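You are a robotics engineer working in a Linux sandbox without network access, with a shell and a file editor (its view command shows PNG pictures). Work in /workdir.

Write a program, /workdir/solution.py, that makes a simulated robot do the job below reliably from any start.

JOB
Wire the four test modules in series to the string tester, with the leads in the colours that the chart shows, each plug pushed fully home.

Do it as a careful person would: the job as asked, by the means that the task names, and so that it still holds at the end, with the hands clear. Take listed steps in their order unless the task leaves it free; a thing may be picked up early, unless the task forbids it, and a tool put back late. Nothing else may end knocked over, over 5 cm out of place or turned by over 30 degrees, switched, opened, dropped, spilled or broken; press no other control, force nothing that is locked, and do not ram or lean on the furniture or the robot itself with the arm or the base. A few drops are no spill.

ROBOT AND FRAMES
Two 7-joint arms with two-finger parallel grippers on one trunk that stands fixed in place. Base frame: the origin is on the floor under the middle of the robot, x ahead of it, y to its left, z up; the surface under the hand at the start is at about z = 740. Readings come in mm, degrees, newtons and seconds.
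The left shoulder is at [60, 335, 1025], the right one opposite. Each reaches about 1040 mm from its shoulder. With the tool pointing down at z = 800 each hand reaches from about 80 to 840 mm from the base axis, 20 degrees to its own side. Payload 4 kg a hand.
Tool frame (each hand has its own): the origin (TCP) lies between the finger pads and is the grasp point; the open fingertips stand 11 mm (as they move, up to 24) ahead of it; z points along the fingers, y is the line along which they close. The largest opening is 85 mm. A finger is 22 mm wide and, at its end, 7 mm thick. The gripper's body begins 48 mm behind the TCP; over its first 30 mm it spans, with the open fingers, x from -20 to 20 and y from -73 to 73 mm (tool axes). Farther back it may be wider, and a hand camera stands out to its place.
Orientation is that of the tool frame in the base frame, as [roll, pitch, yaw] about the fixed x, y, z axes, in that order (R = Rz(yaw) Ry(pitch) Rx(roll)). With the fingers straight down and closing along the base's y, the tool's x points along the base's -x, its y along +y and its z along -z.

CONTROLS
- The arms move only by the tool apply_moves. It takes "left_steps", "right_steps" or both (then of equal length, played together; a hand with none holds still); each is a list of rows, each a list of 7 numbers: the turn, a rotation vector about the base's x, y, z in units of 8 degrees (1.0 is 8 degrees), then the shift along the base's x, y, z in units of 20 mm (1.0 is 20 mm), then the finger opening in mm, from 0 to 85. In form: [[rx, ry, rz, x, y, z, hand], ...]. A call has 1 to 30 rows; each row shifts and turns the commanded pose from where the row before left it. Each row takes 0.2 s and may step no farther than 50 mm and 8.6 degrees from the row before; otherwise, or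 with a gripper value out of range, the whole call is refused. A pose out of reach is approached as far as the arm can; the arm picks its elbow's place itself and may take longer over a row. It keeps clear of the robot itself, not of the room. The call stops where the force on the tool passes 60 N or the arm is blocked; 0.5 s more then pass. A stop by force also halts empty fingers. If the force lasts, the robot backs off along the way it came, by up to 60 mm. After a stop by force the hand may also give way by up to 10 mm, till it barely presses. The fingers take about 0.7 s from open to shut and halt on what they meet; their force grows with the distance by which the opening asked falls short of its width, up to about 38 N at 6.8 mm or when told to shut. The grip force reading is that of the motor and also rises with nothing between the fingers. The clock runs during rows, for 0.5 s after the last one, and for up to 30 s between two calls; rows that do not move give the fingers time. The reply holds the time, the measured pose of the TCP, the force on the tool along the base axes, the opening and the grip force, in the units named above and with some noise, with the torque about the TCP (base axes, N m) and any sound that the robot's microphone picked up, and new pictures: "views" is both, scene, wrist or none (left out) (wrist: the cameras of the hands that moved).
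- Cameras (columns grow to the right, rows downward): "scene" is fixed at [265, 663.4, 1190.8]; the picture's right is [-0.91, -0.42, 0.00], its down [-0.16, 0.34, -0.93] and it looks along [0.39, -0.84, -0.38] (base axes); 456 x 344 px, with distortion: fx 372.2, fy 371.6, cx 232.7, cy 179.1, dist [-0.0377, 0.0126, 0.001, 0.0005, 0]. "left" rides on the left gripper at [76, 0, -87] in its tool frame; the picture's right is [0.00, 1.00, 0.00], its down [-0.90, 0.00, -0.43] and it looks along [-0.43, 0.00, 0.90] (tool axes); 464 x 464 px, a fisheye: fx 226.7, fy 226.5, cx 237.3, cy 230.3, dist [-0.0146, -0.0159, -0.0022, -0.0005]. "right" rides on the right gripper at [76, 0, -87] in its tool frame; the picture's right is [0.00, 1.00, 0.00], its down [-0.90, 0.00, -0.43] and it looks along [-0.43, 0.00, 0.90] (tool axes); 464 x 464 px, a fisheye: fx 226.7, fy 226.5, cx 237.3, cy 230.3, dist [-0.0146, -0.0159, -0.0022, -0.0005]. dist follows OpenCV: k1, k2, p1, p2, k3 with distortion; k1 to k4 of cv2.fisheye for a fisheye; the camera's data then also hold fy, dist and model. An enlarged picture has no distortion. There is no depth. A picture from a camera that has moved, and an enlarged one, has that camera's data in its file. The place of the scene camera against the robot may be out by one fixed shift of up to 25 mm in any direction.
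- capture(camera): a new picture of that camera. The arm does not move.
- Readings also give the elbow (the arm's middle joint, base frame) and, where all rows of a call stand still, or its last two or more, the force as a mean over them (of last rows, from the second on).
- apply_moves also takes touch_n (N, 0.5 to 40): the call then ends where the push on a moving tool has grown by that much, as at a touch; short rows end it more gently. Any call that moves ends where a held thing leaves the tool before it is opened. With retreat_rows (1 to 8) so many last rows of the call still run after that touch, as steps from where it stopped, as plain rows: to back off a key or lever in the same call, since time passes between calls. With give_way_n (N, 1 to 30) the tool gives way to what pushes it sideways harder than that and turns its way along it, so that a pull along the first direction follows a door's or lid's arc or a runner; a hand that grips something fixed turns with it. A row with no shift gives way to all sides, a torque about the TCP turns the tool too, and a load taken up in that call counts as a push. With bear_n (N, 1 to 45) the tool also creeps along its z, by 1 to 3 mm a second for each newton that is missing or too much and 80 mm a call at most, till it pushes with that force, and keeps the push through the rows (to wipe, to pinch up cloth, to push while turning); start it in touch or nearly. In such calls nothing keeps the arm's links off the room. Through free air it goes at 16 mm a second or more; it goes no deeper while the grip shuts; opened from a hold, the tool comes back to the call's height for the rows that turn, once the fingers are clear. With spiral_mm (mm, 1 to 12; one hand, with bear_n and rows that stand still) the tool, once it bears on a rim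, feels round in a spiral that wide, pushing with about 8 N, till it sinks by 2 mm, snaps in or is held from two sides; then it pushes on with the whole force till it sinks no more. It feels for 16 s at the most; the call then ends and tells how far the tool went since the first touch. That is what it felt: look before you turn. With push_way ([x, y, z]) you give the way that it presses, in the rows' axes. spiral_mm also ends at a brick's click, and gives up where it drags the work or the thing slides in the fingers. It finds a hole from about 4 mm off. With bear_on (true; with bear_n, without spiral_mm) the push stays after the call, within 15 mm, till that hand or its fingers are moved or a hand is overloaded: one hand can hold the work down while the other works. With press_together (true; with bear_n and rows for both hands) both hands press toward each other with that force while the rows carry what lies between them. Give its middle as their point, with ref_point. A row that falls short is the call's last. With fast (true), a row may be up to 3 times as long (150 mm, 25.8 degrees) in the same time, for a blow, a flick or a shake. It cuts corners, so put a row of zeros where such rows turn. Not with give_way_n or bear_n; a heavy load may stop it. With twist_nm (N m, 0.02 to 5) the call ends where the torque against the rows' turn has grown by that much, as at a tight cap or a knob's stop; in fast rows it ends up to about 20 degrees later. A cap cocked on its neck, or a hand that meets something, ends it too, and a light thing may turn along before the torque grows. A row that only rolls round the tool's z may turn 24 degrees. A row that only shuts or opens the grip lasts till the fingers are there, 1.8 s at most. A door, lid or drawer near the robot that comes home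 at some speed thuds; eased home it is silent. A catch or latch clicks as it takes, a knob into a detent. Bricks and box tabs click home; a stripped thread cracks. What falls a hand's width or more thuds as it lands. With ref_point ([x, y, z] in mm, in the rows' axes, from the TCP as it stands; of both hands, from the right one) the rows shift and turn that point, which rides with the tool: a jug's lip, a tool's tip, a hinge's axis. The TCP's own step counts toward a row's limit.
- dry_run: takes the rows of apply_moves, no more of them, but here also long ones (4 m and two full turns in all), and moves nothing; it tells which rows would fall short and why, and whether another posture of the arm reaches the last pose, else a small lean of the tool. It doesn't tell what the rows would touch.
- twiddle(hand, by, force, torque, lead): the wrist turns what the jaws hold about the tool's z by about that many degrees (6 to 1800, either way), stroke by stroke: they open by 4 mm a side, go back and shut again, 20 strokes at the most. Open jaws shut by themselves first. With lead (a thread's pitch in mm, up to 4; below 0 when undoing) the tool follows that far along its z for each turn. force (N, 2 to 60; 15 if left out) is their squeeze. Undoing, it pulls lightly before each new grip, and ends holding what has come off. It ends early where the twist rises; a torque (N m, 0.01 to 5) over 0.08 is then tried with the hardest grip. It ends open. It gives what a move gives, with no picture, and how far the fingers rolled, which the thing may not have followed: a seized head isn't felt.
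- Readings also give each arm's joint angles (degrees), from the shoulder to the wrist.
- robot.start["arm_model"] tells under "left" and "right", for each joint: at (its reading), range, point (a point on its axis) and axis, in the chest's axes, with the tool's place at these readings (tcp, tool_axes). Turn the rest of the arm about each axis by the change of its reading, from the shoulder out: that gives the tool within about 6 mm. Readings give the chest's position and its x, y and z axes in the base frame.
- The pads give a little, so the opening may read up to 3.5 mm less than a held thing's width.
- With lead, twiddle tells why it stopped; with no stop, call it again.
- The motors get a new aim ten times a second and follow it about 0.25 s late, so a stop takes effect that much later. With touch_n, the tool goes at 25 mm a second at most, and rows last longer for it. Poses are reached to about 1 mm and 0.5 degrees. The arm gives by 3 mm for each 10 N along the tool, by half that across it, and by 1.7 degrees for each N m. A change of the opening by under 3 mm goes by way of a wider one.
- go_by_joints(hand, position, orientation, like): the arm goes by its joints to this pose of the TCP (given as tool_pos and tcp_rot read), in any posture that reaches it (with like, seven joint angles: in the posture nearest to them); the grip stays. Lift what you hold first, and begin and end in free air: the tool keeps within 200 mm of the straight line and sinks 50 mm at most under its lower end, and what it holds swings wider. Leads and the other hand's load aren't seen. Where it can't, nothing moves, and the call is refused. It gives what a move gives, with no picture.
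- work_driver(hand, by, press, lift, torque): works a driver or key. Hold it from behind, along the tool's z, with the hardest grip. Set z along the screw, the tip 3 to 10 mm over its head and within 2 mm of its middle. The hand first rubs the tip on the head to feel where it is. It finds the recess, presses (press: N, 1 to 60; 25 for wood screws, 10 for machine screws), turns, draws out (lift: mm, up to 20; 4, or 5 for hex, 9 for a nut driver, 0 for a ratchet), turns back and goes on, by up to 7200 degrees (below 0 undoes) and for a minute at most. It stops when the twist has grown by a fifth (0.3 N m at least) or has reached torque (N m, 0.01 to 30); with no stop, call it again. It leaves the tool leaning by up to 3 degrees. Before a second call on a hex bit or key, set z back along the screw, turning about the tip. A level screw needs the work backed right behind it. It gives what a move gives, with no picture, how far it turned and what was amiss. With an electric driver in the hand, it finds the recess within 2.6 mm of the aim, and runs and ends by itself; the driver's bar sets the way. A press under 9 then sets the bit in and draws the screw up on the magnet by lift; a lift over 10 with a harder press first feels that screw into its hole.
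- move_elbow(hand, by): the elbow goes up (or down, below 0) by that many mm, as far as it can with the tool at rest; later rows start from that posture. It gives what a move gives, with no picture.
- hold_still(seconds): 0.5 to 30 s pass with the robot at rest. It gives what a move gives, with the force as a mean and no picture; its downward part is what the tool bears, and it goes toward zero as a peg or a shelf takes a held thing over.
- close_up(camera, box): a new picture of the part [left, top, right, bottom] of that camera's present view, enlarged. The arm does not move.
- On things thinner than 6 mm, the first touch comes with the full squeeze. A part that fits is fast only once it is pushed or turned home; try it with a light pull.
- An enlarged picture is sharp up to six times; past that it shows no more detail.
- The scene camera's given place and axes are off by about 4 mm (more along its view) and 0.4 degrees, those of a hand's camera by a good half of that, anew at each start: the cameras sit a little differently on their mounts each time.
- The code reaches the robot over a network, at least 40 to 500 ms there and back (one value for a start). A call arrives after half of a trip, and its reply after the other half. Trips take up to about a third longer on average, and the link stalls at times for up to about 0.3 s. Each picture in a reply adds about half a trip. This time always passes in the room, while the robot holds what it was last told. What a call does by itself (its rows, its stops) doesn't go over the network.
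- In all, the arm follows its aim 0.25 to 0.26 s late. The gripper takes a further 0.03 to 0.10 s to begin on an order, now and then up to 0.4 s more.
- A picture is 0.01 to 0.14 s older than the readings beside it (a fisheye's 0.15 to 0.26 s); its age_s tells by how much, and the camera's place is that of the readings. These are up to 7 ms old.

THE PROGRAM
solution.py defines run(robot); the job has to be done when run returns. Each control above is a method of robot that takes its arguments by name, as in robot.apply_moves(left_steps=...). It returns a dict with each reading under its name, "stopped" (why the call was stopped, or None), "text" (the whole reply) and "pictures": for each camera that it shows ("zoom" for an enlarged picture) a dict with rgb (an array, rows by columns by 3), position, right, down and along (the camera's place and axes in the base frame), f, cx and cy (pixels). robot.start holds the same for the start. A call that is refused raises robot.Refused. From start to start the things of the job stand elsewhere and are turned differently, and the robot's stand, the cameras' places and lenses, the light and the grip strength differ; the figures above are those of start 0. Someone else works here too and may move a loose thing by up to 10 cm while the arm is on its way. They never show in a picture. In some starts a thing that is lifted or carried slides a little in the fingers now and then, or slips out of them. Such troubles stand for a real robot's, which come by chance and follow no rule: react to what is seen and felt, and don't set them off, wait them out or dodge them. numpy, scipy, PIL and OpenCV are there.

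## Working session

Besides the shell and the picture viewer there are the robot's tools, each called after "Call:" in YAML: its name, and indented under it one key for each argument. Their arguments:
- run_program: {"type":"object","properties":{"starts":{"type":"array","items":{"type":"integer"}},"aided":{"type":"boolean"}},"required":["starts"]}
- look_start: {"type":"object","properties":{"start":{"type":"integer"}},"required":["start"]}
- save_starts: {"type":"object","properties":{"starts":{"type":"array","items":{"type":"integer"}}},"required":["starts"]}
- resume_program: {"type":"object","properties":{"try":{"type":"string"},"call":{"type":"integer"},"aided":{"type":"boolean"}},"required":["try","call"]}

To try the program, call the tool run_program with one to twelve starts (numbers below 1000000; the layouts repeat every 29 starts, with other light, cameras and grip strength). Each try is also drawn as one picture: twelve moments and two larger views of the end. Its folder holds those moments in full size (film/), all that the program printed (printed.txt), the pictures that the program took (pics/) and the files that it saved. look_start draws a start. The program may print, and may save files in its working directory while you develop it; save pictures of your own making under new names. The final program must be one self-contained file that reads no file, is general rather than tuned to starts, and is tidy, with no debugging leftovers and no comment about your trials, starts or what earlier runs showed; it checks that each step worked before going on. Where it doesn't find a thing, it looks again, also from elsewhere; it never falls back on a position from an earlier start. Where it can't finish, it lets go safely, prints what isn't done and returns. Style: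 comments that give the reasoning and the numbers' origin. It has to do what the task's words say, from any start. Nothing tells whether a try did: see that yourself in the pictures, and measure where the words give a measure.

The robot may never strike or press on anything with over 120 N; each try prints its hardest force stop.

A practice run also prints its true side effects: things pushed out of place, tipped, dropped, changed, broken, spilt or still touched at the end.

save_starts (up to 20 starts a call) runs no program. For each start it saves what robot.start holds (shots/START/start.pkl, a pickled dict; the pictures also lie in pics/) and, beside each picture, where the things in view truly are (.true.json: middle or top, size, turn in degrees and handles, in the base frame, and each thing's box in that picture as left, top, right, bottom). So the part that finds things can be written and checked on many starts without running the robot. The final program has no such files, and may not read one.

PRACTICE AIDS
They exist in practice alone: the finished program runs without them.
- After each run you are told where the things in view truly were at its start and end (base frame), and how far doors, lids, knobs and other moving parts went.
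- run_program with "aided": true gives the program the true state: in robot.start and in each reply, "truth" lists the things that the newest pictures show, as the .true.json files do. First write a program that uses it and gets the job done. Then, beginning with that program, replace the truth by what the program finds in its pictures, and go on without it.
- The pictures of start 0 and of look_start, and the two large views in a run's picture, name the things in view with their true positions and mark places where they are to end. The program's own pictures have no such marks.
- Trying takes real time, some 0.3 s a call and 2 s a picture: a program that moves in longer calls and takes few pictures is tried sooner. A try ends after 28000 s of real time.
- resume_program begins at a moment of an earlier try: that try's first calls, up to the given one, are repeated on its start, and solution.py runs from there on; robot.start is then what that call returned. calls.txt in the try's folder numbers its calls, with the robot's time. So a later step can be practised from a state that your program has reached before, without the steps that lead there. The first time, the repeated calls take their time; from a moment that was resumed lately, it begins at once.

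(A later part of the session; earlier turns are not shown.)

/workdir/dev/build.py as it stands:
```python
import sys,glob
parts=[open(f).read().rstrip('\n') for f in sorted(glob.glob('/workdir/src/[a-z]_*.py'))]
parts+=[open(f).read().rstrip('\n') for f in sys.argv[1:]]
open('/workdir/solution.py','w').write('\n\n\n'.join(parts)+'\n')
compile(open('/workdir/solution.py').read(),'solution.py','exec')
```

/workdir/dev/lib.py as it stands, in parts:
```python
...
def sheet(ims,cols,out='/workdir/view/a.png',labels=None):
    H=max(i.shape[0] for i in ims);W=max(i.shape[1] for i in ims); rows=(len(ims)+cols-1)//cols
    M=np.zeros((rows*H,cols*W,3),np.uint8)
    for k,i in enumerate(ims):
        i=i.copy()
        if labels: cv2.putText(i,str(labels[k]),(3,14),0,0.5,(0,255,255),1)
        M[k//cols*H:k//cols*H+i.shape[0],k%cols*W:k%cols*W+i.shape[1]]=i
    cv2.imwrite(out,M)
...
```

Call:
run_program:
  starts: [200,201,202,203,204,205,206,207,208,209,210,211]
  aided: false

```text
start 200: the program ran to its end; ended at 803 s after 357 calls; force stops 0; side effects: none; picture: runs/035_start200/film.png
truly, at the start (base frame, mm): black tester lead middle [481.0, 173.0, 742.0]; black banana plug middle [536.0, 306.0, 747.0], turned -17.0 degrees; black banana plug middle [572.0, 285.0, 747.0], turned -16.0 degrees; red tester lead middle [594.0, -131.0, 743.0]; red banana plug middle [564.0, -273.0, 747.0], turned 136.0 degrees; red banana plug middle [605.0, -276.0, 747.0], turned 37.0 degrees; blue link lead middle [684.0, 163.0, 743.0]; blue banana plug middle [640.0, 275.0, 747.0], turned 157.0 degrees; blue banana plug middle [680.0, 287.0, 747.0], turned 151.0 degrees; blue link lead middle [671.0, -102.0, 743.0]; blue banana plug middle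 [604.0, -3.0, 747.0], turned 171.0 degrees; blue banana plug middle [640.0, 18.0, 747.0], turned 165.0 degrees; blue link lead middle [637.0, -257.0, 743.0]; blue banana plug middle [611.0, -377.0, 747.0], turned 140.0 degrees; blue banana plug middle [653.0, -376.0, 747.0], turned 139.0 degrees
truly, at the end (base frame, mm): black tester lead middle [718.0, 121.0, 796.0]; black banana plug middle [748.0, 265.0, 790.0], turned 1.0 degrees; black banana plug middle [748.0, 20.0, 790.0], turned 0.0 degrees; red tester lead middle [731.0, -120.0, 798.0]; red banana plug middle [748.0, -275.0, 790.0], turned -179.0 degrees; red banana plug middle [748.0, -30.0, 790.0], turned 180.0 degrees; blue link lead middle [732.0, 217.0, 802.0]; blue banana plug middle [748.0, 315.0, 790.0], turned 86.0 degrees; blue banana plug middle [748.0, 175.0, 790.0], turned 87.0 degrees; blue link lead middle [737.0, -27.0, 816.0]; blue banana plug middle [748.0, -135.0, 790.0], turned -1.0 degrees; blue banana plug middle [748.0, 125.0, 790.0], turned -170.0 degrees; blue link lead middle [730.0, -222.0, 803.0]; blue banana plug middle [748.0, -325.0, 790.0], turned 178.0 degrees; blue banana plug middle [748.0, -185.0, 790.0], turned -179.0 degrees; corner cap middle [567.0, -550.0, 747.0], turned 4.0 degrees
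Trying again: the plug does not sit well in the fingers

start 201: the program ran to its end; ended at 527 s after 273 calls; force stops 0; side effects: none; picture: runs/035_start201/film.png
truly, at the start (base frame, mm): black tester lead middle [456.0, 118.0, 737.0]; black banana plug middle [528.0, 243.0, 747.0], turned -38.0 degrees; black banana plug middle [561.0, 216.0, 747.0], turned -38.0 degrees; red tester lead middle [532.0, -115.0, 743.0]; red banana plug middle [551.0, -259.0, 747.0], turned 156.0 degrees; red banana plug middle [592.0, -247.0, 747.0], turned 56.0 degrees; blue link lead middle [600.0, 94.0, 743.0]; blue banana plug middle [630.0, 212.0, 747.0], turned 116.0 degrees; blue banana plug middle [668.0, 195.0, 747.0], turned 108.0 degrees; blue link lead middle [640.0, -134.0, 744.0]; blue banana plug middle [602.0, -18.0, 747.0], turned 23.0 degrees; blue banana plug middle [644.0, -12.0, 747.0], turned 23.0 degrees; blue link lead middle [665.0, -256.0, 743.0]; blue banana plug middle [618.0, -369.0, 747.0], turned 127.0 degrees; blue banana plug middle [659.0, -378.0, 747.0], turned 122.0 degrees
truly, at the end (base frame, mm): black tester lead middle [729.0, 70.0, 801.0]; black banana plug middle [748.0, 215.0, 790.0], turned 0.0 degrees; black banana plug middle [748.0, -30.0, 790.0], turned 1.0 degrees; red tester lead middle [732.0, -174.0, 804.0]; red banana plug middle [748.0, -325.0, 790.0], turned -180.0 degrees; red banana plug middle [748.0, -80.0, 790.0], turned -179.0 degrees; blue link lead middle [738.0, 161.0, 801.0]; blue banana plug middle [748.0, 265.0, 790.0], turned 91.0 degrees; blue banana plug middle [748.0, 125.0, 790.0], turned 1.0 degrees; blue link lead middle [748.0, -72.0, 814.0]; blue banana plug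 middle [748.0, 75.0, 790.0], turned 75.0 degrees; blue banana plug middle [748.0, -185.0, 790.0], turned 1.0 degrees; blue link lead middle [736.0, -268.0, 801.0]; blue banana plug middle [748.0, -374.0, 790.0], turned 157.0 degrees; blue banana plug middle [748.0, -235.0, 789.0], turned -180.0 degrees; corner cap middle [567.0, -600.0, 747.0], turned 4.0 degrees

start 202: the program ran to its end; ended at 665 s after 294 calls; force stops 0; side effects: none; picture: runs/035_start202/film.png
truly, at the start (base frame, mm): black tester lead middle [534.0, 179.0, 743.0]; black banana plug middle [531.0, 323.0, 747.0], turned 33.0 degrees; black banana plug middle [573.0, 318.0, 747.0], turned 131.0 degrees; red tester lead middle [594.0, -229.0, 743.0]; red banana plug middle [529.0, -358.0, 747.0], turned 115.0 degrees; red banana plug middle [569.0, -372.0, 747.0], turned 28.0 degrees; blue link lead middle [608.0, 157.0, 743.0]; blue banana plug middle [640.0, 275.0, 747.0], turned 118.0 degrees; blue banana plug middle [678.0, 258.0, 747.0], turned 51.0 degrees; blue link lead middle [671.0, -83.0, 743.0]; blue banana plug middle [607.0, 21.0, 747.0], turned 170.0 degrees; blue banana plug middle [646.0, 37.0, 747.0], turned 156.0 degrees; blue link lead middle [677.0, -168.0, 749.0]; blue banana plug middle [630.0, -274.0, 747.0], turned 154.0 degrees; blue banana plug middle [670.0, -287.0, 747.0], turned -16.0 degrees; corner cap middle [567.0, -550.0, 747.0], turned 4.0 degrees
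truly, at the end (base frame, mm): black tester lead middle [717.0, 116.0, 798.0]; black banana plug middle [748.0, 265.0, 790.0], turned 0.0 degrees; black banana plug middle [748.0, 20.0, 790.0], turned -117.0 degrees; red tester lead middle [744.0, -122.0, 806.0]; red banana plug middle [748.0, -275.0, 790.0], turned 156.0 degrees; red banana plug middle [748.0, -30.0, 790.0], turned 179.0 degrees; blue link lead middle [738.0, 211.0, 802.0]; blue banana plug middle [748.0, 315.0, 790.0], turned 89.0 degrees; blue banana plug middle [748.0, 175.0, 789.0], turned 2.0 degrees; blue link lead middle [752.0, -21.0, 815.0]; blue banana plug middle [748.0, 125.0, 790.0], turned 23.0 degrees; blue banana plug middle [748.0, -135.0, 790.0], turned 0.0 degrees; blue link lead middle [753.0, -248.0, 901.0]; blue banana plug middle [748.0, -325.0, 790.0], turned 91.0 degrees; blue banana plug middle [748.0, -185.0, 790.0], turned -178.0 degrees; corner cap middle [567.0, -550.0, 747.0], turned 4.0 degrees

start 203: the program ran to its end; ended at 696 s after 325 calls; force stops 0; side effects: none; picture: runs/035_start203/film.png
truly, at the start (base frame, mm): black tester lead middle [512.0, -32.0, 743.0]; black banana plug middle [472.0, 101.0, 747.0], turned 63.0 degrees; black banana plug middle [512.0, 114.0, 747.0], turned 63.0 degrees; red tester lead middle [412.0, -195.0, 739.0]; red banana plug middle [472.0, -326.0, 747.0], turned -155.0 degrees; red banana plug middle [507.0, -303.0, 747.0], turned -155.0 degrees; blue link lead middle [556.0, 76.0, 743.0]; blue banana plug middle [560.0, 200.0, 747.0], turned 118.0 degrees; blue banana plug middle [596.0, 180.0, 747.0], turned 15.0 degrees; blue link lead middle [598.0, -185.0, 743.0]; blue banana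 plug middle [575.0, -65.0, 747.0], turned 142.0 degrees; blue banana plug middle [617.0, -64.0, 747.0], turned 135.0 degrees; blue link lead middle [643.0, -289.0, 757.0]; blue banana plug middle [584.0, -387.0, 747.0], turned 128.0 degrees; blue banana plug middle [620.0, -409.0, 747.0], turned 129.0 degrees
truly, at the end (base frame, mm): black tester lead middle [660.0, 73.0, 789.0]; black banana plug middle [698.0, 215.0, 790.0], turned 1.0 degrees; black banana plug middle [698.0, -30.0, 790.0], turned 0.0 degrees; red tester lead middle [678.0, -169.0, 805.0]; red banana plug middle [698.0, -325.0, 790.0], turned 179.0 degrees; red banana plug middle [698.0, -80.0, 790.0], turned 180.0 degrees; blue link lead middle [678.0, 160.0, 808.0]; blue banana plug middle [698.0, 265.0, 790.0], turned 25.0 degrees; blue banana plug middle [698.0, 125.0, 790.0], turned 0.0 degrees; blue link lead middle [691.0, -68.0, 815.0]; blue banana plug middle [698.0, 75.0, 790.0], turned 91.0 degrees; blue banana plug middle [698.0, -184.0, 790.0], turned -2.0 degrees; blue link lead middle [681.0, -278.0, 804.0]; blue banana plug middle [698.0, -375.0, 790.0], turned 156.0 degrees; blue banana plug middle [698.0, -235.0, 790.0], turned 92.0 degrees; corner cap middle [517.0, -600.0, 747.0], turned 4.0 degrees

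start 204: the program ran to its end; ended at 553 s after 265 calls; force stops 0; side effects: none; picture: runs/035_start204/film.png
truly, at the start (base frame, mm): black tester lead middle [579.0, 202.0, 743.0]; black banana plug middle [540.0, 323.0, 747.0], turned 167.0 degrees; black banana plug middle [575.0, 347.0, 747.0], turned 80.0 degrees; red tester lead middle [549.0, -162.0, 743.0]; red banana plug middle [507.0, -301.0, 747.0], turned 127.0 degrees; red banana plug middle [548.0, -307.0, 747.0], turned 36.0 degrees; blue link lead middle [666.0, 122.0, 743.0]; blue banana plug middle [604.0, 226.0, 747.0], turned 171.0 degrees; blue banana plug middle [642.0, 243.0, 747.0], turned 157.0 degrees; blue link lead middle [619.0, -94.0, 743.0]; blue banana plug middle [628.0, 28.0, 747.0], turned 149.0 degrees; blue banana plug middle [669.0, 18.0, 747.0], turned 146.0 degrees; blue link lead middle [617.0, -212.0, 744.0]; blue banana plug middle [589.0, -331.0, 747.0], turned 164.0 degrees; blue banana plug middle [631.0, -333.0, 747.0], turned 161.0 degrees; corner cap middle [567.0, -550.0, 747.0], turned 4.0 degrees
truly, at the end (base frame, mm): black tester lead middle [734.0, 121.0, 800.0]; black banana plug middle [748.0, 265.0, 790.0], turned 0.0 degrees; black banana plug middle [748.0, 20.0, 790.0], turned -1.0 degrees; red tester lead middle [731.0, -123.0, 797.0]; red banana plug middle [748.0, -275.0, 790.0], turned -180.0 degrees; red banana plug middle [748.0, -30.0, 789.0], turned 179.0 degrees; blue link lead middle [737.0, 209.0, 801.0]; blue banana plug middle [748.0, 315.0, 790.0], turned 63.0 degrees; blue banana plug middle [748.0, 175.0, 789.0], turned 1.0 degrees; blue link lead middle [750.0, -30.0, 818.0]; blue banana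 plug middle [748.0, 125.0, 790.0], turned 1.0 degrees; blue banana plug middle [748.0, -135.0, 790.0], turned 2.0 degrees; blue link lead middle [734.0, -204.0, 810.0]; blue banana plug middle [748.0, -324.0, 790.0], turned 178.0 degrees; blue banana plug middle [748.0, -185.0, 790.0], turned 180.0 degrees; corner cap middle [567.0, -550.0, 747.0], turned 4.0 degrees

start 205: the program ran to its end; ended at 684 s after 341 calls; force stops 0; side effects: none; picture: runs/035_start205/film.png
truly, at the start (base frame, mm): black tester lead middle [449.0, 53.0, 743.0]; black banana plug middle [458.0, 197.0, 747.0], turned 31.0 degrees; black banana plug middle [499.0, 189.0, 747.0], turned 121.0 degrees; red tester lead middle [454.0, -160.0, 743.0]; red banana plug middle [502.0, -297.0, 747.0], turned 169.0 degrees; red banana plug middle [529.0, -282.0, 747.0], turned 59.0 degrees; blue link lead middle [555.0, 82.0, 743.0]; blue banana plug middle [554.0, 204.0, 747.0], turned 131.0 degrees; blue banana plug middle [595.0, 197.0, 747.0], turned 123.0 degrees; blue link lead middle [594.0, -159.0, 744.0]; blue banana plug middle [517.0, -65.0, 747.0], turned -166.0 degrees; blue banana plug middle [551.0, -43.0, 747.0], turned -164.0 degrees; blue link lead middle [568.0, -238.0, 744.0]; blue banana plug middle [570.0, -365.0, 747.0], turned 40.0 degrees; blue banana plug middle [606.0, -347.0, 747.0], turned 19.0 degrees
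truly, at the end (base frame, mm): black tester lead middle [670.0, 62.0, 814.0]; black banana plug middle [698.0, 215.0, 790.0], turned 2.0 degrees; black banana plug middle [698.0, -30.0, 790.0], turned -1.0 degrees; red tester lead middle [681.0, -188.0, 809.0]; red banana plug middle [698.0, -325.0, 790.0], turned 179.0 degrees; red banana plug middle [698.0, -80.0, 790.0], turned -179.0 degrees; blue link lead middle [679.0, 170.0, 804.0]; blue banana plug middle [698.0, 265.0, 790.0], turned 66.0 degrees; blue banana plug middle [698.0, 125.0, 790.0], turned 88.0 degrees; blue link lead middle [685.0, -86.0, 824.0]; blue banana plug middle [698.0, 75.0, 790.0], turned 86.0 degrees; blue banana plug middle [698.0, -185.0, 789.0], turned -1.0 degrees; blue link lead middle [688.0, -242.0, 828.0]; blue banana plug middle [698.0, -374.0, 790.0], turned 180.0 degrees; blue banana plug middle [698.0, -235.0, 790.0], turned 114.0 degrees; corner cap middle [517.0, -600.0, 747.0], turned 4.0 degrees

start 206: the program ran to its end; ended at 647 s after 304 calls; force stops 0; side effects: none; picture: runs/035_start206/film.png
truly, at the start (base frame, mm): black tester lead middle [517.0, 50.0, 743.0]; black banana plug middle [489.0, 192.0, 747.0], turned 44.0 degrees; black banana plug middle [531.0, 194.0, 747.0], turned 138.0 degrees; red tester lead middle [505.0, -113.0, 743.0]; red banana plug middle [494.0, -231.0, 747.0], turned -13.0 degrees; red banana plug middle [530.0, -252.0, 747.0], turned 22.0 degrees; blue link lead middle [631.0, 92.0, 743.0]; blue banana plug middle [577.0, 200.0, 747.0], turned 162.0 degrees; blue banana plug middle [617.0, 215.0, 747.0], turned 156.0 degrees; blue link lead middle [613.0, -191.0, 743.0]; blue banana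 plug middle [596.0, -70.0, 747.0], turned 141.0 degrees; blue banana plug middle [638.0, -71.0, 747.0], turned 73.0 degrees; blue link lead middle [482.0, -261.0, 747.0]; blue banana plug middle [495.0, -381.0, 747.0], turned 146.0 degrees; blue banana plug middle [535.0, -369.0, 747.0], turned 166.0 degrees
truly, at the end (base frame, mm): black tester lead middle [669.0, 72.0, 798.0]; black banana plug middle [698.0, 215.0, 790.0], turned -1.0 degrees; black banana plug middle [698.0, -30.0, 790.0], turned 1.0 degrees; red tester lead middle [680.0, -200.0, 800.0]; red banana plug middle [698.0, -325.0, 790.0], turned -180.0 degrees; red banana plug middle [698.0, -80.0, 790.0], turned -158.0 degrees; blue link lead middle [681.0, 167.0, 803.0]; blue banana plug middle [698.0, 265.0, 790.0], turned 64.0 degrees; blue banana plug middle [698.0, 125.0, 790.0], turned 87.0 degrees; blue link lead middle [691.0, -74.0, 814.0]; blue banana plug middle [698.0, 75.0, 790.0], turned 24.0 degrees; blue banana plug middle [698.0, -185.0, 790.0], turned 21.0 degrees; blue link lead middle [710.0, -300.0, 822.0]; blue banana plug middle [698.0, -375.0, 790.0], turned 89.0 degrees; blue banana plug middle [698.0, -235.0, 790.0], turned 87.0 degrees; corner cap middle [517.0, -600.0, 747.0], turned 4.0 degrees

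start 207: the program ran to its end; ended at 835 s after 351 calls; force stops 0; side effects: none; picture: runs/035_start207/film.png
truly, at the start (base frame, mm): black tester lead middle [550.0, 148.0, 743.0]; black banana plug middle [461.0, 260.0, 747.0], turned 36.0 degrees; black banana plug middle [495.0, 282.0, 747.0], turned 42.0 degrees; red tester lead middle [525.0, -224.0, 743.0]; red banana plug middle [491.0, -365.0, 747.0], turned 127.0 degrees; red banana plug middle [533.0, -369.0, 747.0], turned 54.0 degrees; blue link lead middle [568.0, 123.0, 745.0]; blue banana plug middle [567.0, 246.0, 747.0], turned -91.0 degrees; blue banana plug middle [608.0, 238.0, 747.0], turned 28.0 degrees; blue link lead middle [600.0, -36.0, 743.0]; blue banana plug middle [597.0, 89.0, 747.0], turned 15.0 degrees; blue banana plug middle [638.0, 76.0, 747.0], turned 144.0 degrees; blue link lead middle [557.0, -203.0, 758.0]; blue banana plug middle [557.0, -321.0, 747.0], turned -178.0 degrees; blue banana plug middle [593.0, -318.0, 747.0], turned -157.0 degrees
truly, at the end (base frame, mm): black tester lead middle [681.0, 139.0, 799.0]; black banana plug middle [698.0, 265.0, 790.0], turned 87.0 degrees; black banana plug middle [698.0, 20.0, 790.0], turned 4.0 degrees; red tester lead middle [683.0, -122.0, 800.0]; red banana plug middle [698.0, -275.0, 790.0], turned -180.0 degrees; red banana plug middle [698.0, -30.0, 790.0], turned 179.0 degrees; blue link lead middle [695.0, 189.0, 813.0]; blue banana plug middle [698.0, 315.0, 790.0], turned 0.0 degrees; blue banana plug middle [698.0, 175.0, 790.0], turned 68.0 degrees; blue link lead middle [694.0, 3.0, 818.0]; blue banana plug middle [698.0, 125.0, 790.0], turned 91.0 degrees; blue banana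 plug middle [698.0, -135.0, 790.0], turned 1.0 degrees; blue link lead middle [686.0, -221.0, 804.0]; blue banana plug middle [698.0, -325.0, 790.0], turned 115.0 degrees; blue banana plug middle [698.0, -185.0, 790.0], turned -179.0 degrees; corner cap middle [517.0, -550.0, 747.0], turned 4.0 degrees

start 208: the program ran to its end; ended at 611 s after 296 calls; force stops 0; side effects: none; picture: runs/035_start208/film.png
truly, at the start (base frame, mm): black tester lead middle [502.0, 183.0, 743.0]; black banana plug middle [449.0, 317.0, 747.0], turned 53.0 degrees; black banana plug middle [490.0, 327.0, 747.0], turned 151.0 degrees; red tester lead middle [519.0, -118.0, 744.0]; red banana plug middle [495.0, -253.0, 747.0], turned 104.0 degrees; red banana plug middle [535.0, -265.0, 747.0], turned 136.0 degrees; blue link lead middle [589.0, 166.0, 743.0]; blue banana plug middle [544.0, 279.0, 747.0], turned 155.0 degrees; blue banana plug middle [585.0, 288.0, 747.0], turned 87.0 degrees; blue link lead middle [557.0, -123.0, 743.0]; blue banana plug middle [559.0, -1.0, 747.0], turned 132.0 degrees; blue banana plug middle [600.0, -9.0, 747.0], turned 98.0 degrees; blue link lead middle [633.0, -127.0, 743.0]; blue banana plug middle [590.0, -239.0, 747.0], turned 125.0 degrees; blue banana plug middle [630.0, -250.0, 747.0], turned 122.0 degrees
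truly, at the end (base frame, mm): black tester lead middle [672.0, 119.0, 800.0]; black banana plug middle [698.0, 265.0, 790.0], turned 1.0 degrees; black banana plug middle [698.0, 20.0, 790.0], turned 0.0 degrees; red tester lead middle [681.0, -128.0, 804.0]; red banana plug middle [698.0, -275.0, 790.0], turned 180.0 degrees; red banana plug middle [698.0, -30.0, 790.0], turned -180.0 degrees; blue link lead middle [682.0, 219.0, 802.0]; blue banana plug middle [698.0, 315.0, 790.0], turned 65.0 degrees; blue banana plug middle [698.0, 175.0, 790.0], turned 82.0 degrees; blue link lead middle [688.0, -21.0, 815.0]; blue banana plug middle [698.0, 125.0, 790.0], turned -20.0 degrees; blue banana plug middle [698.0, -135.0, 790.0], turned 0.0 degrees; blue link lead middle [690.0, -222.0, 805.0]; blue banana plug middle [698.0, -325.0, 790.0], turned 90.0 degrees; blue banana plug middle [698.0, -185.0, 790.0], turned -179.0 degrees; corner cap middle [517.0, -550.0, 747.0], turned 4.0 degrees

start 209: the program did not end by itself; ended at 817 s after 398 calls; force stops 0; side effects: the physics blew up; black lead is still touched; red lead is still touched; link lead0 is still touched; link lead1 is still touched; link lead2 is still touched; picture: runs/035_start209/film.png
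truly, at the start (base frame, mm): black tester lead middle [545.0, -5.0, 743.0]; black banana plug middle [543.0, 139.0, 747.0], turned 32.0 degrees; black banana plug middle [585.0, 133.0, 747.0], turned 130.0 degrees; red tester lead middle [552.0, -314.0, 743.0]; red banana plug middle [513.0, -448.0, 747.0], turned 113.0 degrees; red banana plug middle [554.0, -461.0, 747.0], turned 111.0 degrees; blue link lead middle [678.0, 81.0, 743.0]; blue banana plug middle [635.0, 194.0, 747.0], turned 162.0 degrees; blue banana plug middle [676.0, 204.0, 747.0], turned 60.0 degrees; blue link lead middle [670.0, -177.0, 765.0]; blue banana plug middle [641.0, -89.0, 747.0], turned -164.0 degrees; blue banana plug middle [679.0, -72.0, 747.0], turned -170.0 degrees; blue link lead middle [619.0, -216.0, 744.0]; blue banana plug middle [590.0, -334.0, 747.0], turned 155.0 degrees; blue banana plug middle [632.0, -338.0, 747.0], turned 146.0 degrees

start 210: the program ran to its end; ended at 774 s after 326 calls; force stops 0; side effects: none; picture: runs/035_start210/film.png
truly, at the start (base frame, mm): black tester lead middle [454.0, 41.0, 733.0]; black banana plug middle [503.0, 175.0, 748.0], turned -28.0 degrees; black banana plug middle [540.0, 155.0, 748.0], turned -28.0 degrees; red tester lead middle [471.0, -152.0, 741.0]; red banana plug middle [501.0, -294.0, 747.0], turned -169.0 degrees; red banana plug middle [540.0, -279.0, 747.0], turned -169.0 degrees; blue link lead middle [684.0, 178.0, 743.0]; blue banana plug middle [634.0, 285.0, 747.0], turned 165.0 degrees; blue banana plug middle [672.0, 302.0, 747.0], turned 152.0 degrees; blue link lead middle [656.0, -184.0, 743.0]; blue banana plug middle [589.0, -81.0, 747.0], turned 165.0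 degrees; blue banana plug middle [628.0, -65.0, 747.0], turned 157.0 degrees; blue link lead middle [673.0, -275.0, 744.0]; blue banana plug middle [612.0, -376.0, 747.0], turned 101.0 degrees; blue banana plug middle [649.0, -395.0, 747.0], turned 14.0 degrees
truly, at the end (base frame, mm): black tester lead middle [729.0, 69.0, 800.0]; black banana plug middle [748.0, 215.0, 790.0], turned 0.0 degrees; black banana plug middle [748.0, -30.0, 790.0], turned 23.0 degrees; red tester lead middle [724.0, -178.0, 802.0]; red banana plug middle [748.0, -325.0, 790.0], turned -179.0 degrees; red banana plug middle [748.0, -80.0, 790.0], turned -179.0 degrees; blue link lead middle [724.0, 180.0, 796.0]; blue banana plug middle [748.0, 265.0, 790.0], turned 82.0 degrees; blue banana plug middle [748.0, 125.0, 790.0], turned 1.0 degrees; blue link lead middle [740.0, -71.0, 816.0]; blue banana plug middle [748.0, 75.0, 790.0], turned 91.0 degrees; blue banana plug middle [748.0, -185.0, 790.0], turned 0.0 degrees; blue link lead middle [730.0, -272.0, 801.0]; blue banana plug middle [748.0, -375.0, 790.0], turned 155.0 degrees; blue banana plug middle [748.0, -235.0, 790.0], turned 92.0 degrees; corner cap middle [567.0, -600.0, 747.0], turned 4.0 degrees

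start 211: the program ran to its end; ended at 625 s after 310 calls; force stops 0; side effects: none; picture: runs/035_start211/film.png
truly, at the start (base frame, mm): black tester lead middle [550.0, 217.0, 744.0]; black banana plug middle [474.0, 338.0, 747.0], turned -161.0 degrees; black banana plug middle [511.0, 356.0, 747.0], turned -165.0 degrees; red tester lead middle [553.0, 18.0, 744.0]; red banana plug middle [487.0, -110.0, 747.0], turned 153.0 degrees; red banana plug middle [526.0, -124.0, 747.0], turned 160.0 degrees; blue link lead middle [589.0, 275.0, 745.0]; blue banana plug middle [577.0, 388.0, 747.0], turned 130.0 degrees; blue banana plug middle [617.0, 377.0, 747.0], turned 7.0 degrees; blue link lead middle [620.0, 71.0, 745.0]; blue banana plug middle [561.0, 174.0, 748.0], turned -69.0 degrees; blue banana plug middle [600.0, 193.0, 747.0], turned 164.0 degrees; blue link lead middle [434.0, -158.0, 743.0]; blue banana plug middle [492.0, -265.0, 747.0], turned -164.0 degrees; blue banana plug middle [525.0, -239.0, 747.0], turned -162.0 degrees
truly, at the end (base frame, mm): black tester lead middle [692.0, 194.0, 814.0]; black banana plug middle [698.0, 120.0, 790.0], turned -20.0 degrees; black banana plug middle [698.0, 365.0, 790.0], turned -90.0 degrees; red tester lead middle [669.0, -35.0, 791.0]; red banana plug middle [698.0, -175.0, 790.0], turned 177.0 degrees; red banana plug middle [698.0, 70.0, 790.0], turned 178.0 degrees; blue link lead middle [721.0, 336.0, 841.0]; blue banana plug middle [698.0, 415.0, 790.0], turned 1.0 degrees; blue banana plug middle [698.0, 275.0, 790.0], turned -1.0 degrees; blue link lead middle [708.0, 95.0, 826.0]; blue banana plug middle [698.0, 225.0, 790.0], turned 1.0 degrees; blue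 banana plug middle [698.0, -35.0, 790.0], turned 0.0 degrees; blue link lead middle [686.0, -117.0, 809.0]; blue banana plug middle [698.0, -225.0, 790.0], turned 89.0 degrees; blue banana plug middle [698.0, -85.0, 789.0], turned -180.0 degrees; corner cap middle [517.0, -450.0, 747.0], turned 4.0 degrees
Trying again: there is no room for the fingers
```

View /workdir/runs/035_start209/film.png

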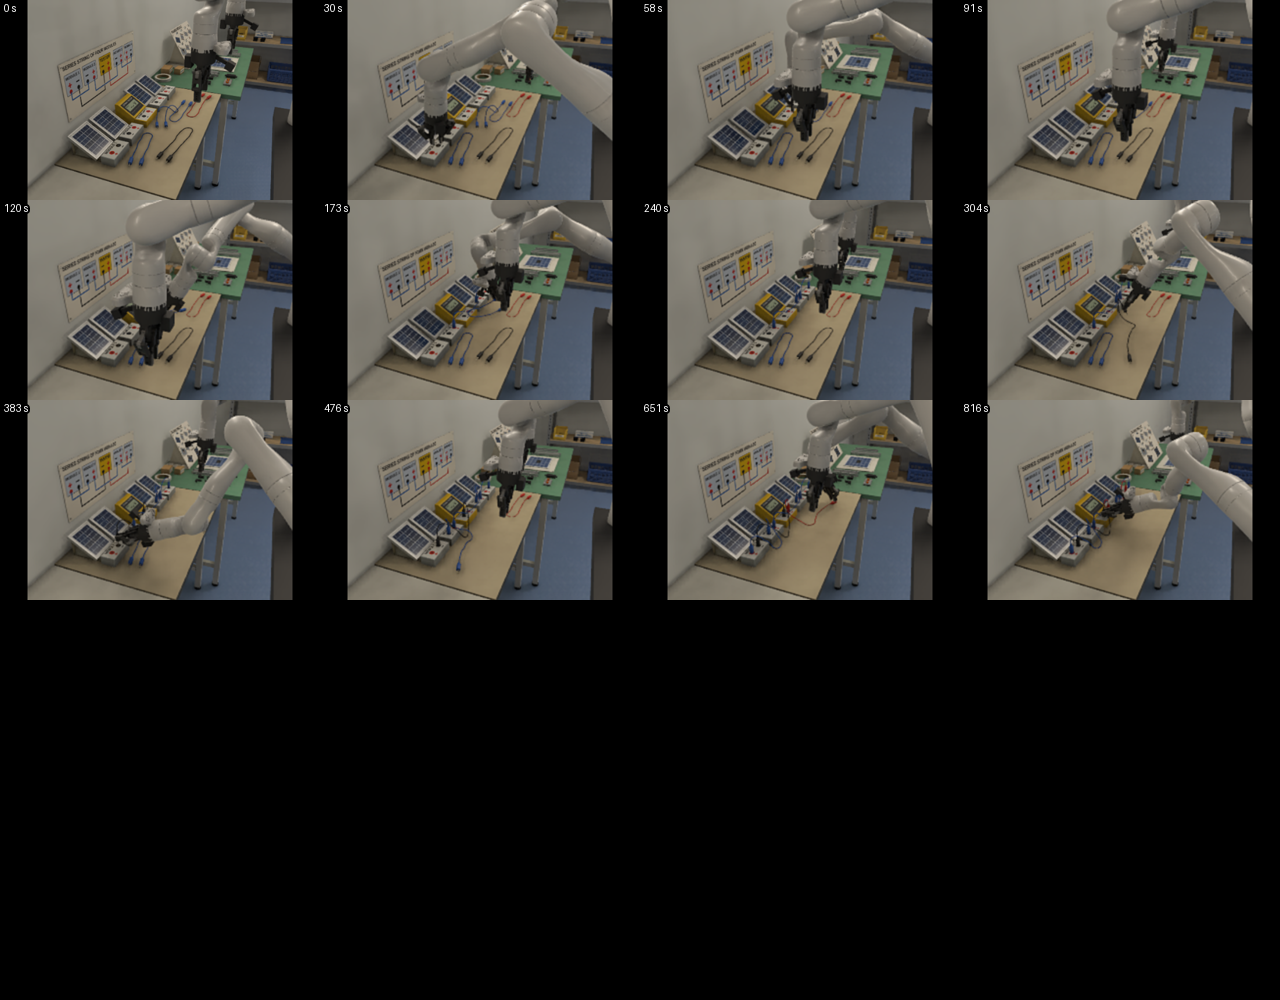

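```bash
cd /workdir; cat runs/035_start209/printed.txt | tail; tail -n 70 runs/035_start209/calls.txt | cut -c1-220; ls runs/035_start209/pics | tail -20; cat dev/t21.py
```

```text
329 670.2 s apply_moves
330 670.3 s close_up
331 680.6 s apply_moves
332 683.2 s apply_moves
333 683.3 s close_up
334 684.9 s apply_moves
335 685.0 s close_up
336 686.7 s apply_moves
337 686.8 s close_up
338 688.3 s apply_moves
339 689.7 s apply_moves
340 689.8 s close_up
341 691.5 s apply_moves
342 693.1 s apply_moves
343 693.2 s close_up
344 694.4 s apply_moves
345 700.8 s go_by_joints
346 702.2 s apply_moves
347 705.2 s apply_moves
348 705.3 s close_up
349 706.8 s apply_moves
350 707.8 s apply_moves
351 712.2 s go_by_joints
352 713.6 s apply_moves
353 713.7 s close_up
354 715.9 s apply_moves
355 716.0 s close_up
356 718.7 s apply_moves
357 733.3 s apply_moves
358 734.3 s apply_moves
359 735.5 s apply_moves
360 737.4 s apply_moves
361 753.5 s apply_moves
362 755.7 s apply_moves
363 755.8 s close_up
364 757.6 s apply_moves
365 757.7 s close_up
366 759.2 s apply_moves
367 759.3 s close_up
368 760.8 s apply_moves
369 760.9 s close_up
370 762.4 s apply_moves
371 762.5 s close_up
372 765.7 s apply_moves
373 765.8 s close_up
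374 767.3 s apply_moves
375 767.4 s close_up
376 769.2 s apply_moves
377 769.2 s close_up
378 770.8 s apply_moves
379 770.9 s close_up
380 772.0 s apply_moves
381 777.9 s go_by_joints
382 779.3 s apply_moves
383 780.9 s apply_moves
384 781.0 s close_up
385 783.7 s apply_moves
386 786.5 s apply_moves
387 786.6 s close_up
388 788.1 s apply_moves
389 789.9 s apply_moves
390 790.0 s close_up
391 792.7 s apply_moves
392 792.8 s close_up
393 794.1 s apply_moves
394 798.9 s go_by_joints
395 800.1 s apply_moves
396 801.8 s go_by_joints
397 816.5 s apply_moves
398 817.0 s apply_moves
414_zoom.json
414_zoom.png
416_zoom.json
416_zoom.png
418_zoom.json
418_zoom.png
420_zoom.json
420_zoom.png
422_zoom.json
422_zoom.png
424_zoom.json
424_zoom.png
430_zoom.json
430_zoom.png
433_zoom.json
433_zoom.png
436_zoom.json
436_zoom.png
438_zoom.json
438_zoom.png
from lib import *
import sys
# args: cols scale run:n,n run:n,...   (nearest picture at or before n)
ims=[];lab=[]
for a in sys.argv[3:]:
    run,ns=a.split(':')
    have=sorted(int(f[-7:-4]) for f in glob.glob(f'/workdir/runs/{run}/p[0-9][0-9][0-9].png'))
    for n in ns.split(','):
        n=max(h for h in have if h<=int(n))
        i=cv2.imread(f'/workdir/runs/{run}/p{n:03d}.png'); sc=float(sys.argv[2])
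        ims.append(cv2.resize(i,None,fx=sc,fy=sc,interpolation=cv2.INTER_AREA if sc<1 else cv2.INTER_CUBIC)); lab.append(f'{run[4:]}:{n}')
sheet(ims,int(sys.argv[1]),labels=lab)
```

```bash
cd /workdir; ls runs/035_start209 runs/035_start209/film; ls runs/035_start209/pics | grep png | tail -32 | tr '\n' ' '; cat > dev/t50.py <<'E'
from lib import *
import sys
fs=sorted(glob.glob(f'/workdir/runs/{sys.argv[1]}/pics/*.png'))
a,b=int(sys.argv[2]),int(sys.argv[3])
fs=fs[a:b or None]
ims=[cv2.resize(cv2.imread(f),(300,300),interpolation=cv2.INTER_AREA) for f in fs]
sheet(ims,int(sys.argv[4]),labels=[f.split('/')[-1][:-4] for f in fs])
E
cd dev; python3 t50.py 035_start209 -24 0 6
```

```text
runs/035_start209:
calls.txt
film
film.png
pics
printed.txt
solution.py

runs/035_start209/film:
00_0s.png
01_30s.png
02_58s.png
03_91s.png
04_120s.png
05_173s.png
06_240s.png
07_304s.png
08_383s.png
09_476s.png
10_651s.png
11_816s.png
343_zoom.png 344_zoom.png 350_zoom.png 353_left.png 354_right.png 355_zoom.png 356_zoom.png 357_zoom.png 359_zoom.png 366_zoom.png 373_zoom.png 376_zoom.png 379_zoom.png 381_zoom.png 384_zoom.png 387_zoom.png 392_zoom.png 397_zoom.png 399_zoom.png 408_zoom.png 410_zoom.png 412_zoom.png 414_zoom.png 416_zoom.png 418_zoom.png 420_zoom.png 422_zoom.png 424_zoom.png 430_zoom.png 433_zoom.png 436_zoom.png 438_zoom.png 
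```

View /workdir/view/a.png

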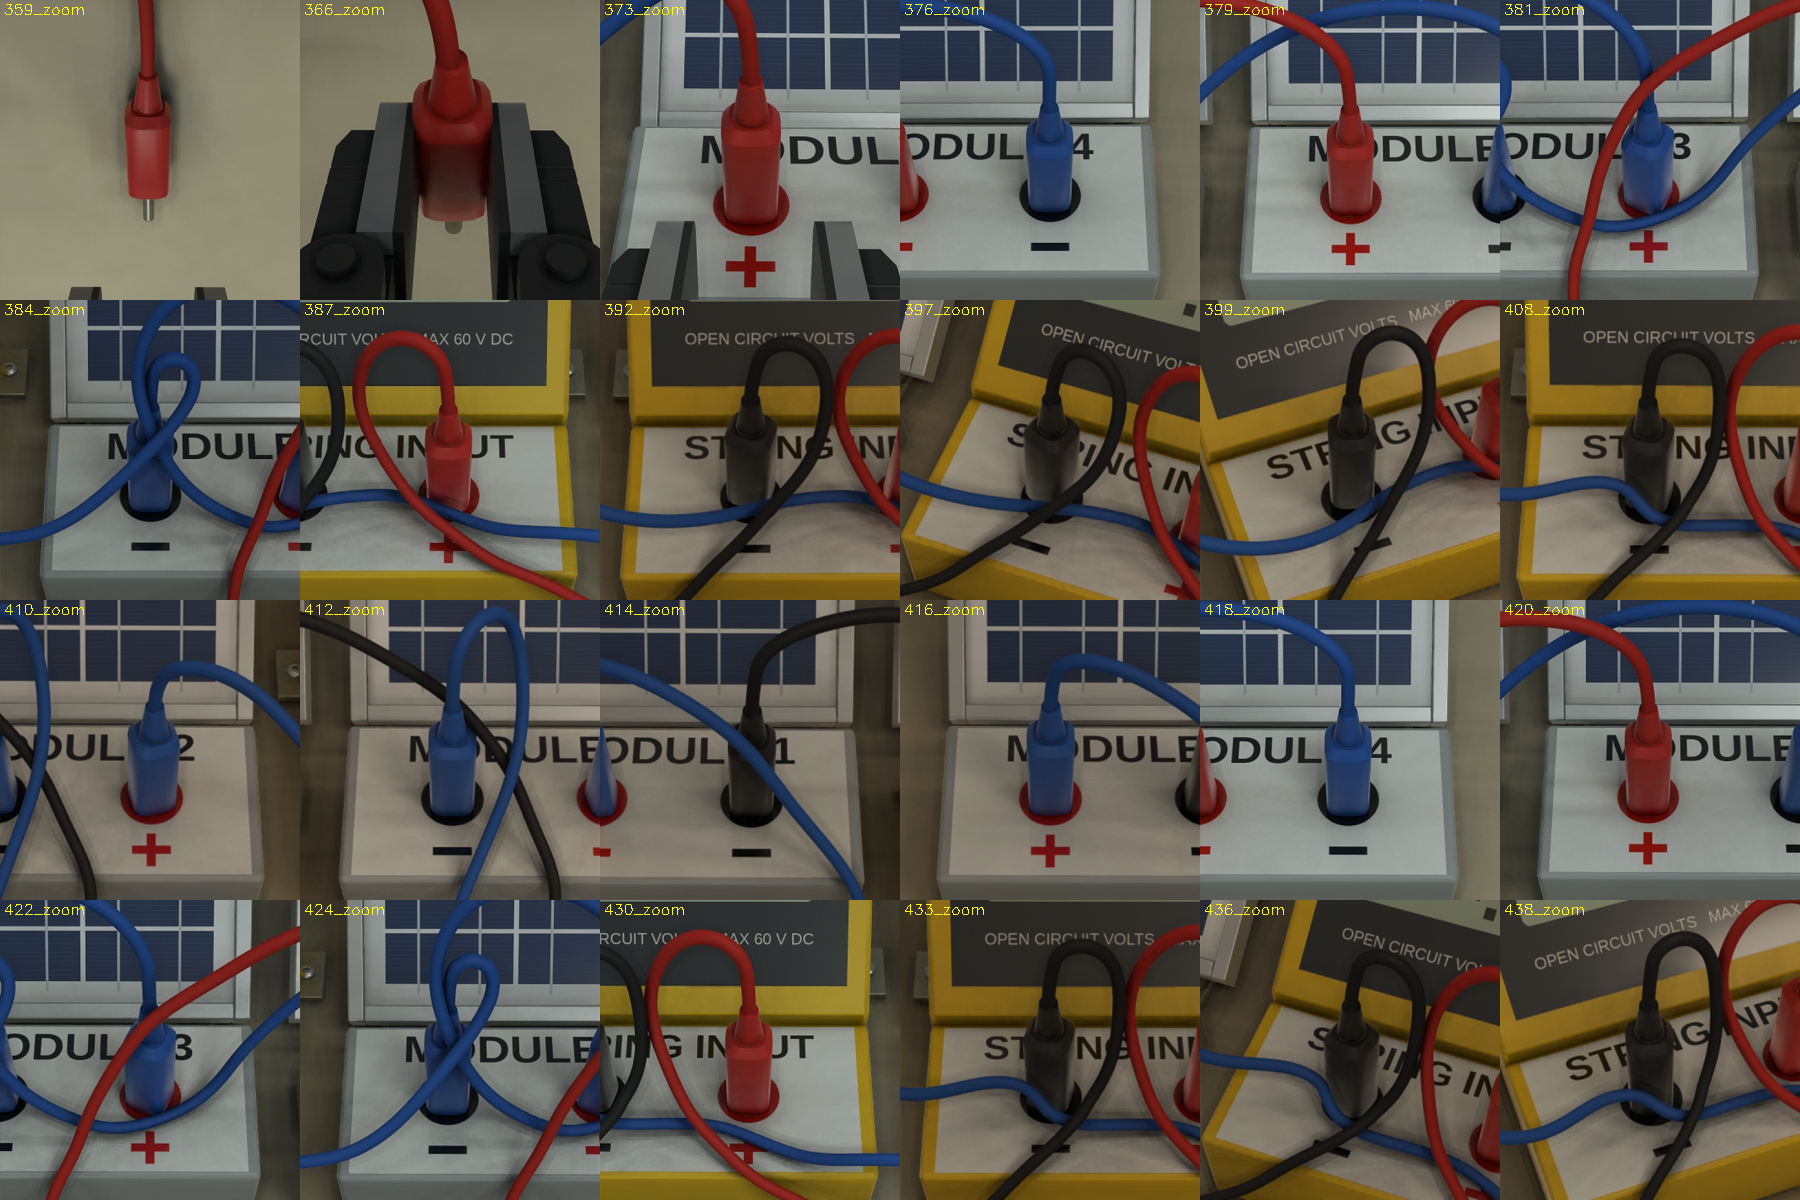

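```bash
cd /workdir; cp solution.py dev/final_v6.py; cat dev/res.py; cat dev/dbg.py | head -120; sed -n 318,362p runs/035_start209/calls.txt | tr '\n' ';'
```

```text
# python3 dev/res.py RUN CALL [extra tail]  -> solution.py that carries on from that call
import sys,pickle,re,subprocess,numpy as np,json,glob
run,n=sys.argv[1],int(sys.argv[2])
eyes,at,axes=pickle.load(open(f'/workdir/runs/{run}/cal.pkl','rb'))
st=pickle.load(open(f'/workdir/shots/{int(run.split("start")[1])%29}/start.pkl','rb'))
keep={k:st[k] for k in ('arm_model','chest position','chest axes')}
seated=[]
for l in open(f'/workdir/runs/{run}/dbg.txt'):
    m=re.match(r'\[ *(\d+) .*proud (module \d .|tester .)',l)
    if m and int(m[1])<=n and 'None' not in l: seated.append(m[2])
js=lambda o:json.dumps(o,default=lambda a:np.asarray(a).tolist())
open('/tmp/res_tail.py','w').write(f'''
_R=_json.loads({js([eyes,at,axes,keep,seated])!r}); _S['verbose']=True
_init=Job.__init__
def _init2(j,r):
    o=dict(r.hold_still(seconds=0.5)); o['pictures']={{s:r.capture(camera=s)['pictures'][s] for s in HANDS}}
    r.start={{**_R[3],**o}}; _init(j,r)
    for h in j.hands:
        h.stance[3]=nearest_turn(h.stance[3],360); h.mount=Pose(*_R[0][h.side]['mount']); h.gain=np.array(_R[0][h.side]['gain'])
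    j.rig=Rig(Pose(_R[1],_R[2]),np.array([1,0,0,1,0,1,0,1,1,0.]))
    for lead,link in zip(j.leads,CHART):
        for s in link[1:]:
            if s in _R[4]: lead.ends.pop(); lead.sockets=link[1:]; j.rig.seated[s]=link[0]
Job.__init__=_init2
''')
subprocess.run(['python3','/workdir/dev/build.py','/workdir/dev/dbg.py','/tmp/res_tail.py']+sys.argv[3:])
print(seated)
# ---- debugging tail (never part of the final program)
import time as _time, json as _json, pickle as _pickle
np.set_printoptions(precision=2,suppress=True,linewidth=220)
_LOG=open('dbg.txt','w'); _T0=_time.time(); _S={'n':0,'clock':0,'truth':[],'last':{}}
def _log(*a):
    print(f"[{_S['n']:3d} {_S['clock']:5.0f}s {_time.time()-_T0:5.0f}r]",*a,file=_LOG,flush=True)
def _pl(p):
    b,q=angles_of(p.pose.axes[:,0]); tt=[np.array(t['centre']) for t in _S['truth'] if t['name']==p.colour+' banana plug']
    e=''
    if tt: t=min(tt,key=lambda t:np.linalg.norm(t-p.pose.at)); e=f" err{(p.pose.at-t).round(1)}"
    return f"{p.colour}{p.pose.at.round(1)} b{b:.0f} p{q:.0f} s{p.score:.2f}{e}"
class _Spy:
    def __init__(s,r): s._r=r; s.start=r.start; s.Refused=r.Refused
    def __getattr__(s,k):
        f=getattr(s._r,k)
        def g(**kw):
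            try: o=f(**kw)
            except s._r.Refused as e: _log('REFUSED',k,e); raise
            _S['n']+=1; _S['clock']=o.get('clock',_S['clock'])
            if 'left_tool_pos' in o: _S['last']=o
            if o.get('truth'): _S['truth']=o['truth']
            ex=[l[:200] for l in o['text'].split('\n') if any(w in l for w in('heard','stopped','out of reach','first touch','short','slid','left the'))]
            if ex: _log('   >>',k,' | '.join(ex))
            if 'bear_n' in kw: _log('   bear from',_S['prev'][[a for a in kw if '_steps' in a][0][:-6]+'_tool_pos']+np.array(kw.get('ref_point',[0,0,0])))
            if _S.get('verbose') and k=='apply_moves':
                sd=[a for a in kw if '_steps' in a][0][:-6]; _log('     mv',len(kw[sd+'_steps']),o[sd+'_tool_pos'],'F',o[sd+'_force'],'w',o[sd+'_opening'])
            _S['prev']=_S['last']
            if k=='go_by_joints': _log('   joints',kw['hand'],np.round(kw['like']),'->',np.round(o[kw['hand']+'_joint angles']))
            for cam,p in (o.get('pictures') or {}).items():
                _S['pic']=_S.get('pic',0)+1
                cv2.imwrite(f"p{_S['n']:03d}.png",np.asarray(p['rgb'])[:,:,::-1])
                _json.dump({**{a:(np.asarray(b).tolist() if not isinstance(b,str) else b) for a,b in p.items() if a!='rgb'},'side':kw.get('camera'),'truth':o.get('truth'),'tool':[_S['last'].get(kw.get('camera','')+x) for x in('_tool_pos','_tcp_rot')]},open(f"p{_S['n']:03d}.json",'w'))
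            return o
        return g
def _wrap(cls,name,after):
    f=getattr(cls,name) if cls else globals()[name]
    def g(*a,**k):
        o=f(*a,**k); after(o,*a,**k); return o
    if cls: setattr(cls,name,g)
    else: globals()[name]=g
def _setup(o,j,*a):
    _log('rig',j.rig.row.at,np.degrees(rotvec(j.rig.row.axes)),[h.mount.at-CAMERA for h in j.hands],{k[-3:]:int(v[1]) for k,v in j.rig.sockets.items()})
    _pickle.dump(({h.side:{'mount':(h.mount.at,h.mount.axes),'gain':h.gain} for h in j.hands},j.rig.row.at,j.rig.row.axes),open('cal.pkl','wb'))
_wrap(Job,'set_up',_setup)
def _cal(o,row,m,sights):
    r=[]
    for side,v,n,px in sights:
        v.pose=v.tool@o[1][side]; d=o[0].place(DISC_PLACES[n]); r.append(np.linalg.norm(v.project(d)-px)*v.mm_per_pixel(d))
    _log('cal',len(r),np.round(r,2))
_wrap(None,'calibrate',_cal)
_wrap(Job,'survey',lambda o,j,*a:_log('survey','; '.join(_pl(p) for p in j.loose)))
_wrap(None,'measure_plug',lambda o,v,*a,**k:_log('  measure',len(v),_pl(o)))
_wrap(Job,'choices',lambda o,j:_log('NEXT',*([_pl(o[0][1]),o[0][2],'clutter %.2f'%j.clutter(o[0][1]),'swept %.1f'%j.swept_up(o[0][0],[p for p in o[0][0].ends if p in j.loose],o[0][3])] if o else [])))
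_wrap(Job,'plan',lambda o,j,p,sock:_log('  plan',sock,*([o[0].hand.side,o[0].angle,o[0].skew,o[0].grasp.round(),'repose' if o[1] is not None else ''] if o else ['NONE',_pl(p)])))
_wrap(Job,'pick',lambda o,j,*a:_log('  picked w',o.hand.width,'err',o.hand.pose.at-o.grasp[:3],(o.angle,round(float(23*np.sin(np.radians(o.angle))+11*np.cos(np.radians(o.angle))+(o.held.axes.T@o.held.at)[2]),1))))
_wrap(Job,'move_aside',lambda o,j,l,p:(_log('  ASIDE',_pl(p),'->',o and _pl(o)),_print('aside')))
_wrap(Job,'shift_lead',lambda o,j,g,d:o and _log('  SHIFT',g.round(),d.round()))
_wrap(Job,'fish',lambda o,j,l:(_log('  FISH',_pl(l.ends[0])),_print('fish')))
_wrap(Job,'replug',lambda o,j,l,s,*a:(_log('  REPLUG',s),_print('replug')))
_wrap(Job,'cable_across',lambda o,j,h,s,c:o is not None and _log('  CABLE',s,o))
_wrap(Job,'sweep',lambda o,j,p,h,w:_log('  SWEEP',np.round(w,1)))
_wrap(Job,'untwist',lambda o,j,s:(_log('  UNTWIST',s),_print('untwist')))
_wrap(Job,'inspect',lambda o,j:_log('INSPECT',o))
def _held(o,v,c,e,x):
    _log('  held',e.local(o.pose.at),np.degrees(rotvec(e.axes.T@o.pose.axes)),_pl(o))
_wrap(None,'measure_held',_held)
def _push(o,j,plan,held):
    h=plan.hand; P=h.pose@held
    _log('  push',o,'off',P.at-plan.home,'tilt',P.axes[:2,0]*57,'F',h.reply[h.side+'_force'],'w',h.width,'SNAP' if 'snap' in h.reply['text'] else '',[t['centre'][2] for t in _S['truth'] if 'plug' in t['name'] and np.linalg.norm(np.array(t['centre'])-plan.home)<20])
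_wrap(Job,'push_in',_push)
_wrap(Job,'proud',lambda o,j,v,s,c:_log('  proud',s,o,[t['centre'] for t in _S['truth'] if 'plug' in t['name'] and np.linalg.norm(np.array(t['centre'])-j.rig.sockets[s])<40]))
_run=run; _print=print
def print(*a,**k):
    if 'file' in k: return _print(*a,**k)
    _log('PRINT',*a)
    if 'plug is in' not in str(a[0]): _print(*a,**k)
def run(robot):
    r=_Spy(robot); _run(r)
    r.capture(camera='left'); r.capture(camera='right'); r.capture(camera='scene')
    L=[];cur=None
    for t in _S['truth']:
        if 'lead' in t['name']: cur=[t['name'][:3]]; L.append(cur)
        elif 'plug' in t['name'] and cur is not None: cur.append(t['centre'])
    _log('END',L)
    _print('real',round(_time.time()-_T0))
318 650.6 s apply_moves;319 651.9 s apply_moves;320 652.9 s apply_moves;321 655.3 s apply_moves;322 658.8 s apply_moves;323 658.9 s close_up;324 661.1 s apply_moves;325 662.1 s apply_moves;326 663.1 s apply_moves;327 667.9 s apply_moves;328 668.9 s apply_moves;329 670.2 s apply_moves;330 670.3 s close_up;331 680.6 s apply_moves;332 683.2 s apply_moves;333 683.3 s close_up;334 684.9 s apply_moves;335 685.0 s close_up;336 686.7 s apply_moves;337 686.8 s close_up;338 688.3 s apply_moves;339 689.7 s apply_moves;340 689.8 s close_up;341 691.5 s apply_moves;342 693.1 s apply_moves;343 693.2 s close_up;344 694.4 s apply_moves;345 700.8 s go_by_joints;346 702.2 s apply_moves;347 705.2 s apply_moves;348 705.3 s close_up;349 706.8 s apply_moves;350 707.8 s apply_moves;351 712.2 s go_by_joints;352 713.6 s apply_moves;353 713.7 s close_up;354 715.9 s apply_moves;355 716.0 s close_up;356 718.7 s apply_moves;357 733.3 s apply_moves;358 734.3 s apply_moves;359 735.5 s apply_moves;360 737.4 s apply_moves;361 753.5 s apply_moves;362 755.7 s apply_moves;
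```

```bash
cd /workdir/dev; python3 - <<'E'
from lib import *
fs=[392,397,399,433,436,438]
ims=[cv2.resize(cv2.imread(f'/workdir/runs/035_start209/pics/{f}_zoom.png'),(560,560),interpolation=cv2.INTER_CUBIC) for f in fs]
ims=[np.clip(i*1.6,0,255).astype('uint8') for i in ims]
sheet(ims,3,labels=[str(f) for f in fs])
E
```

```text
(no output)
```

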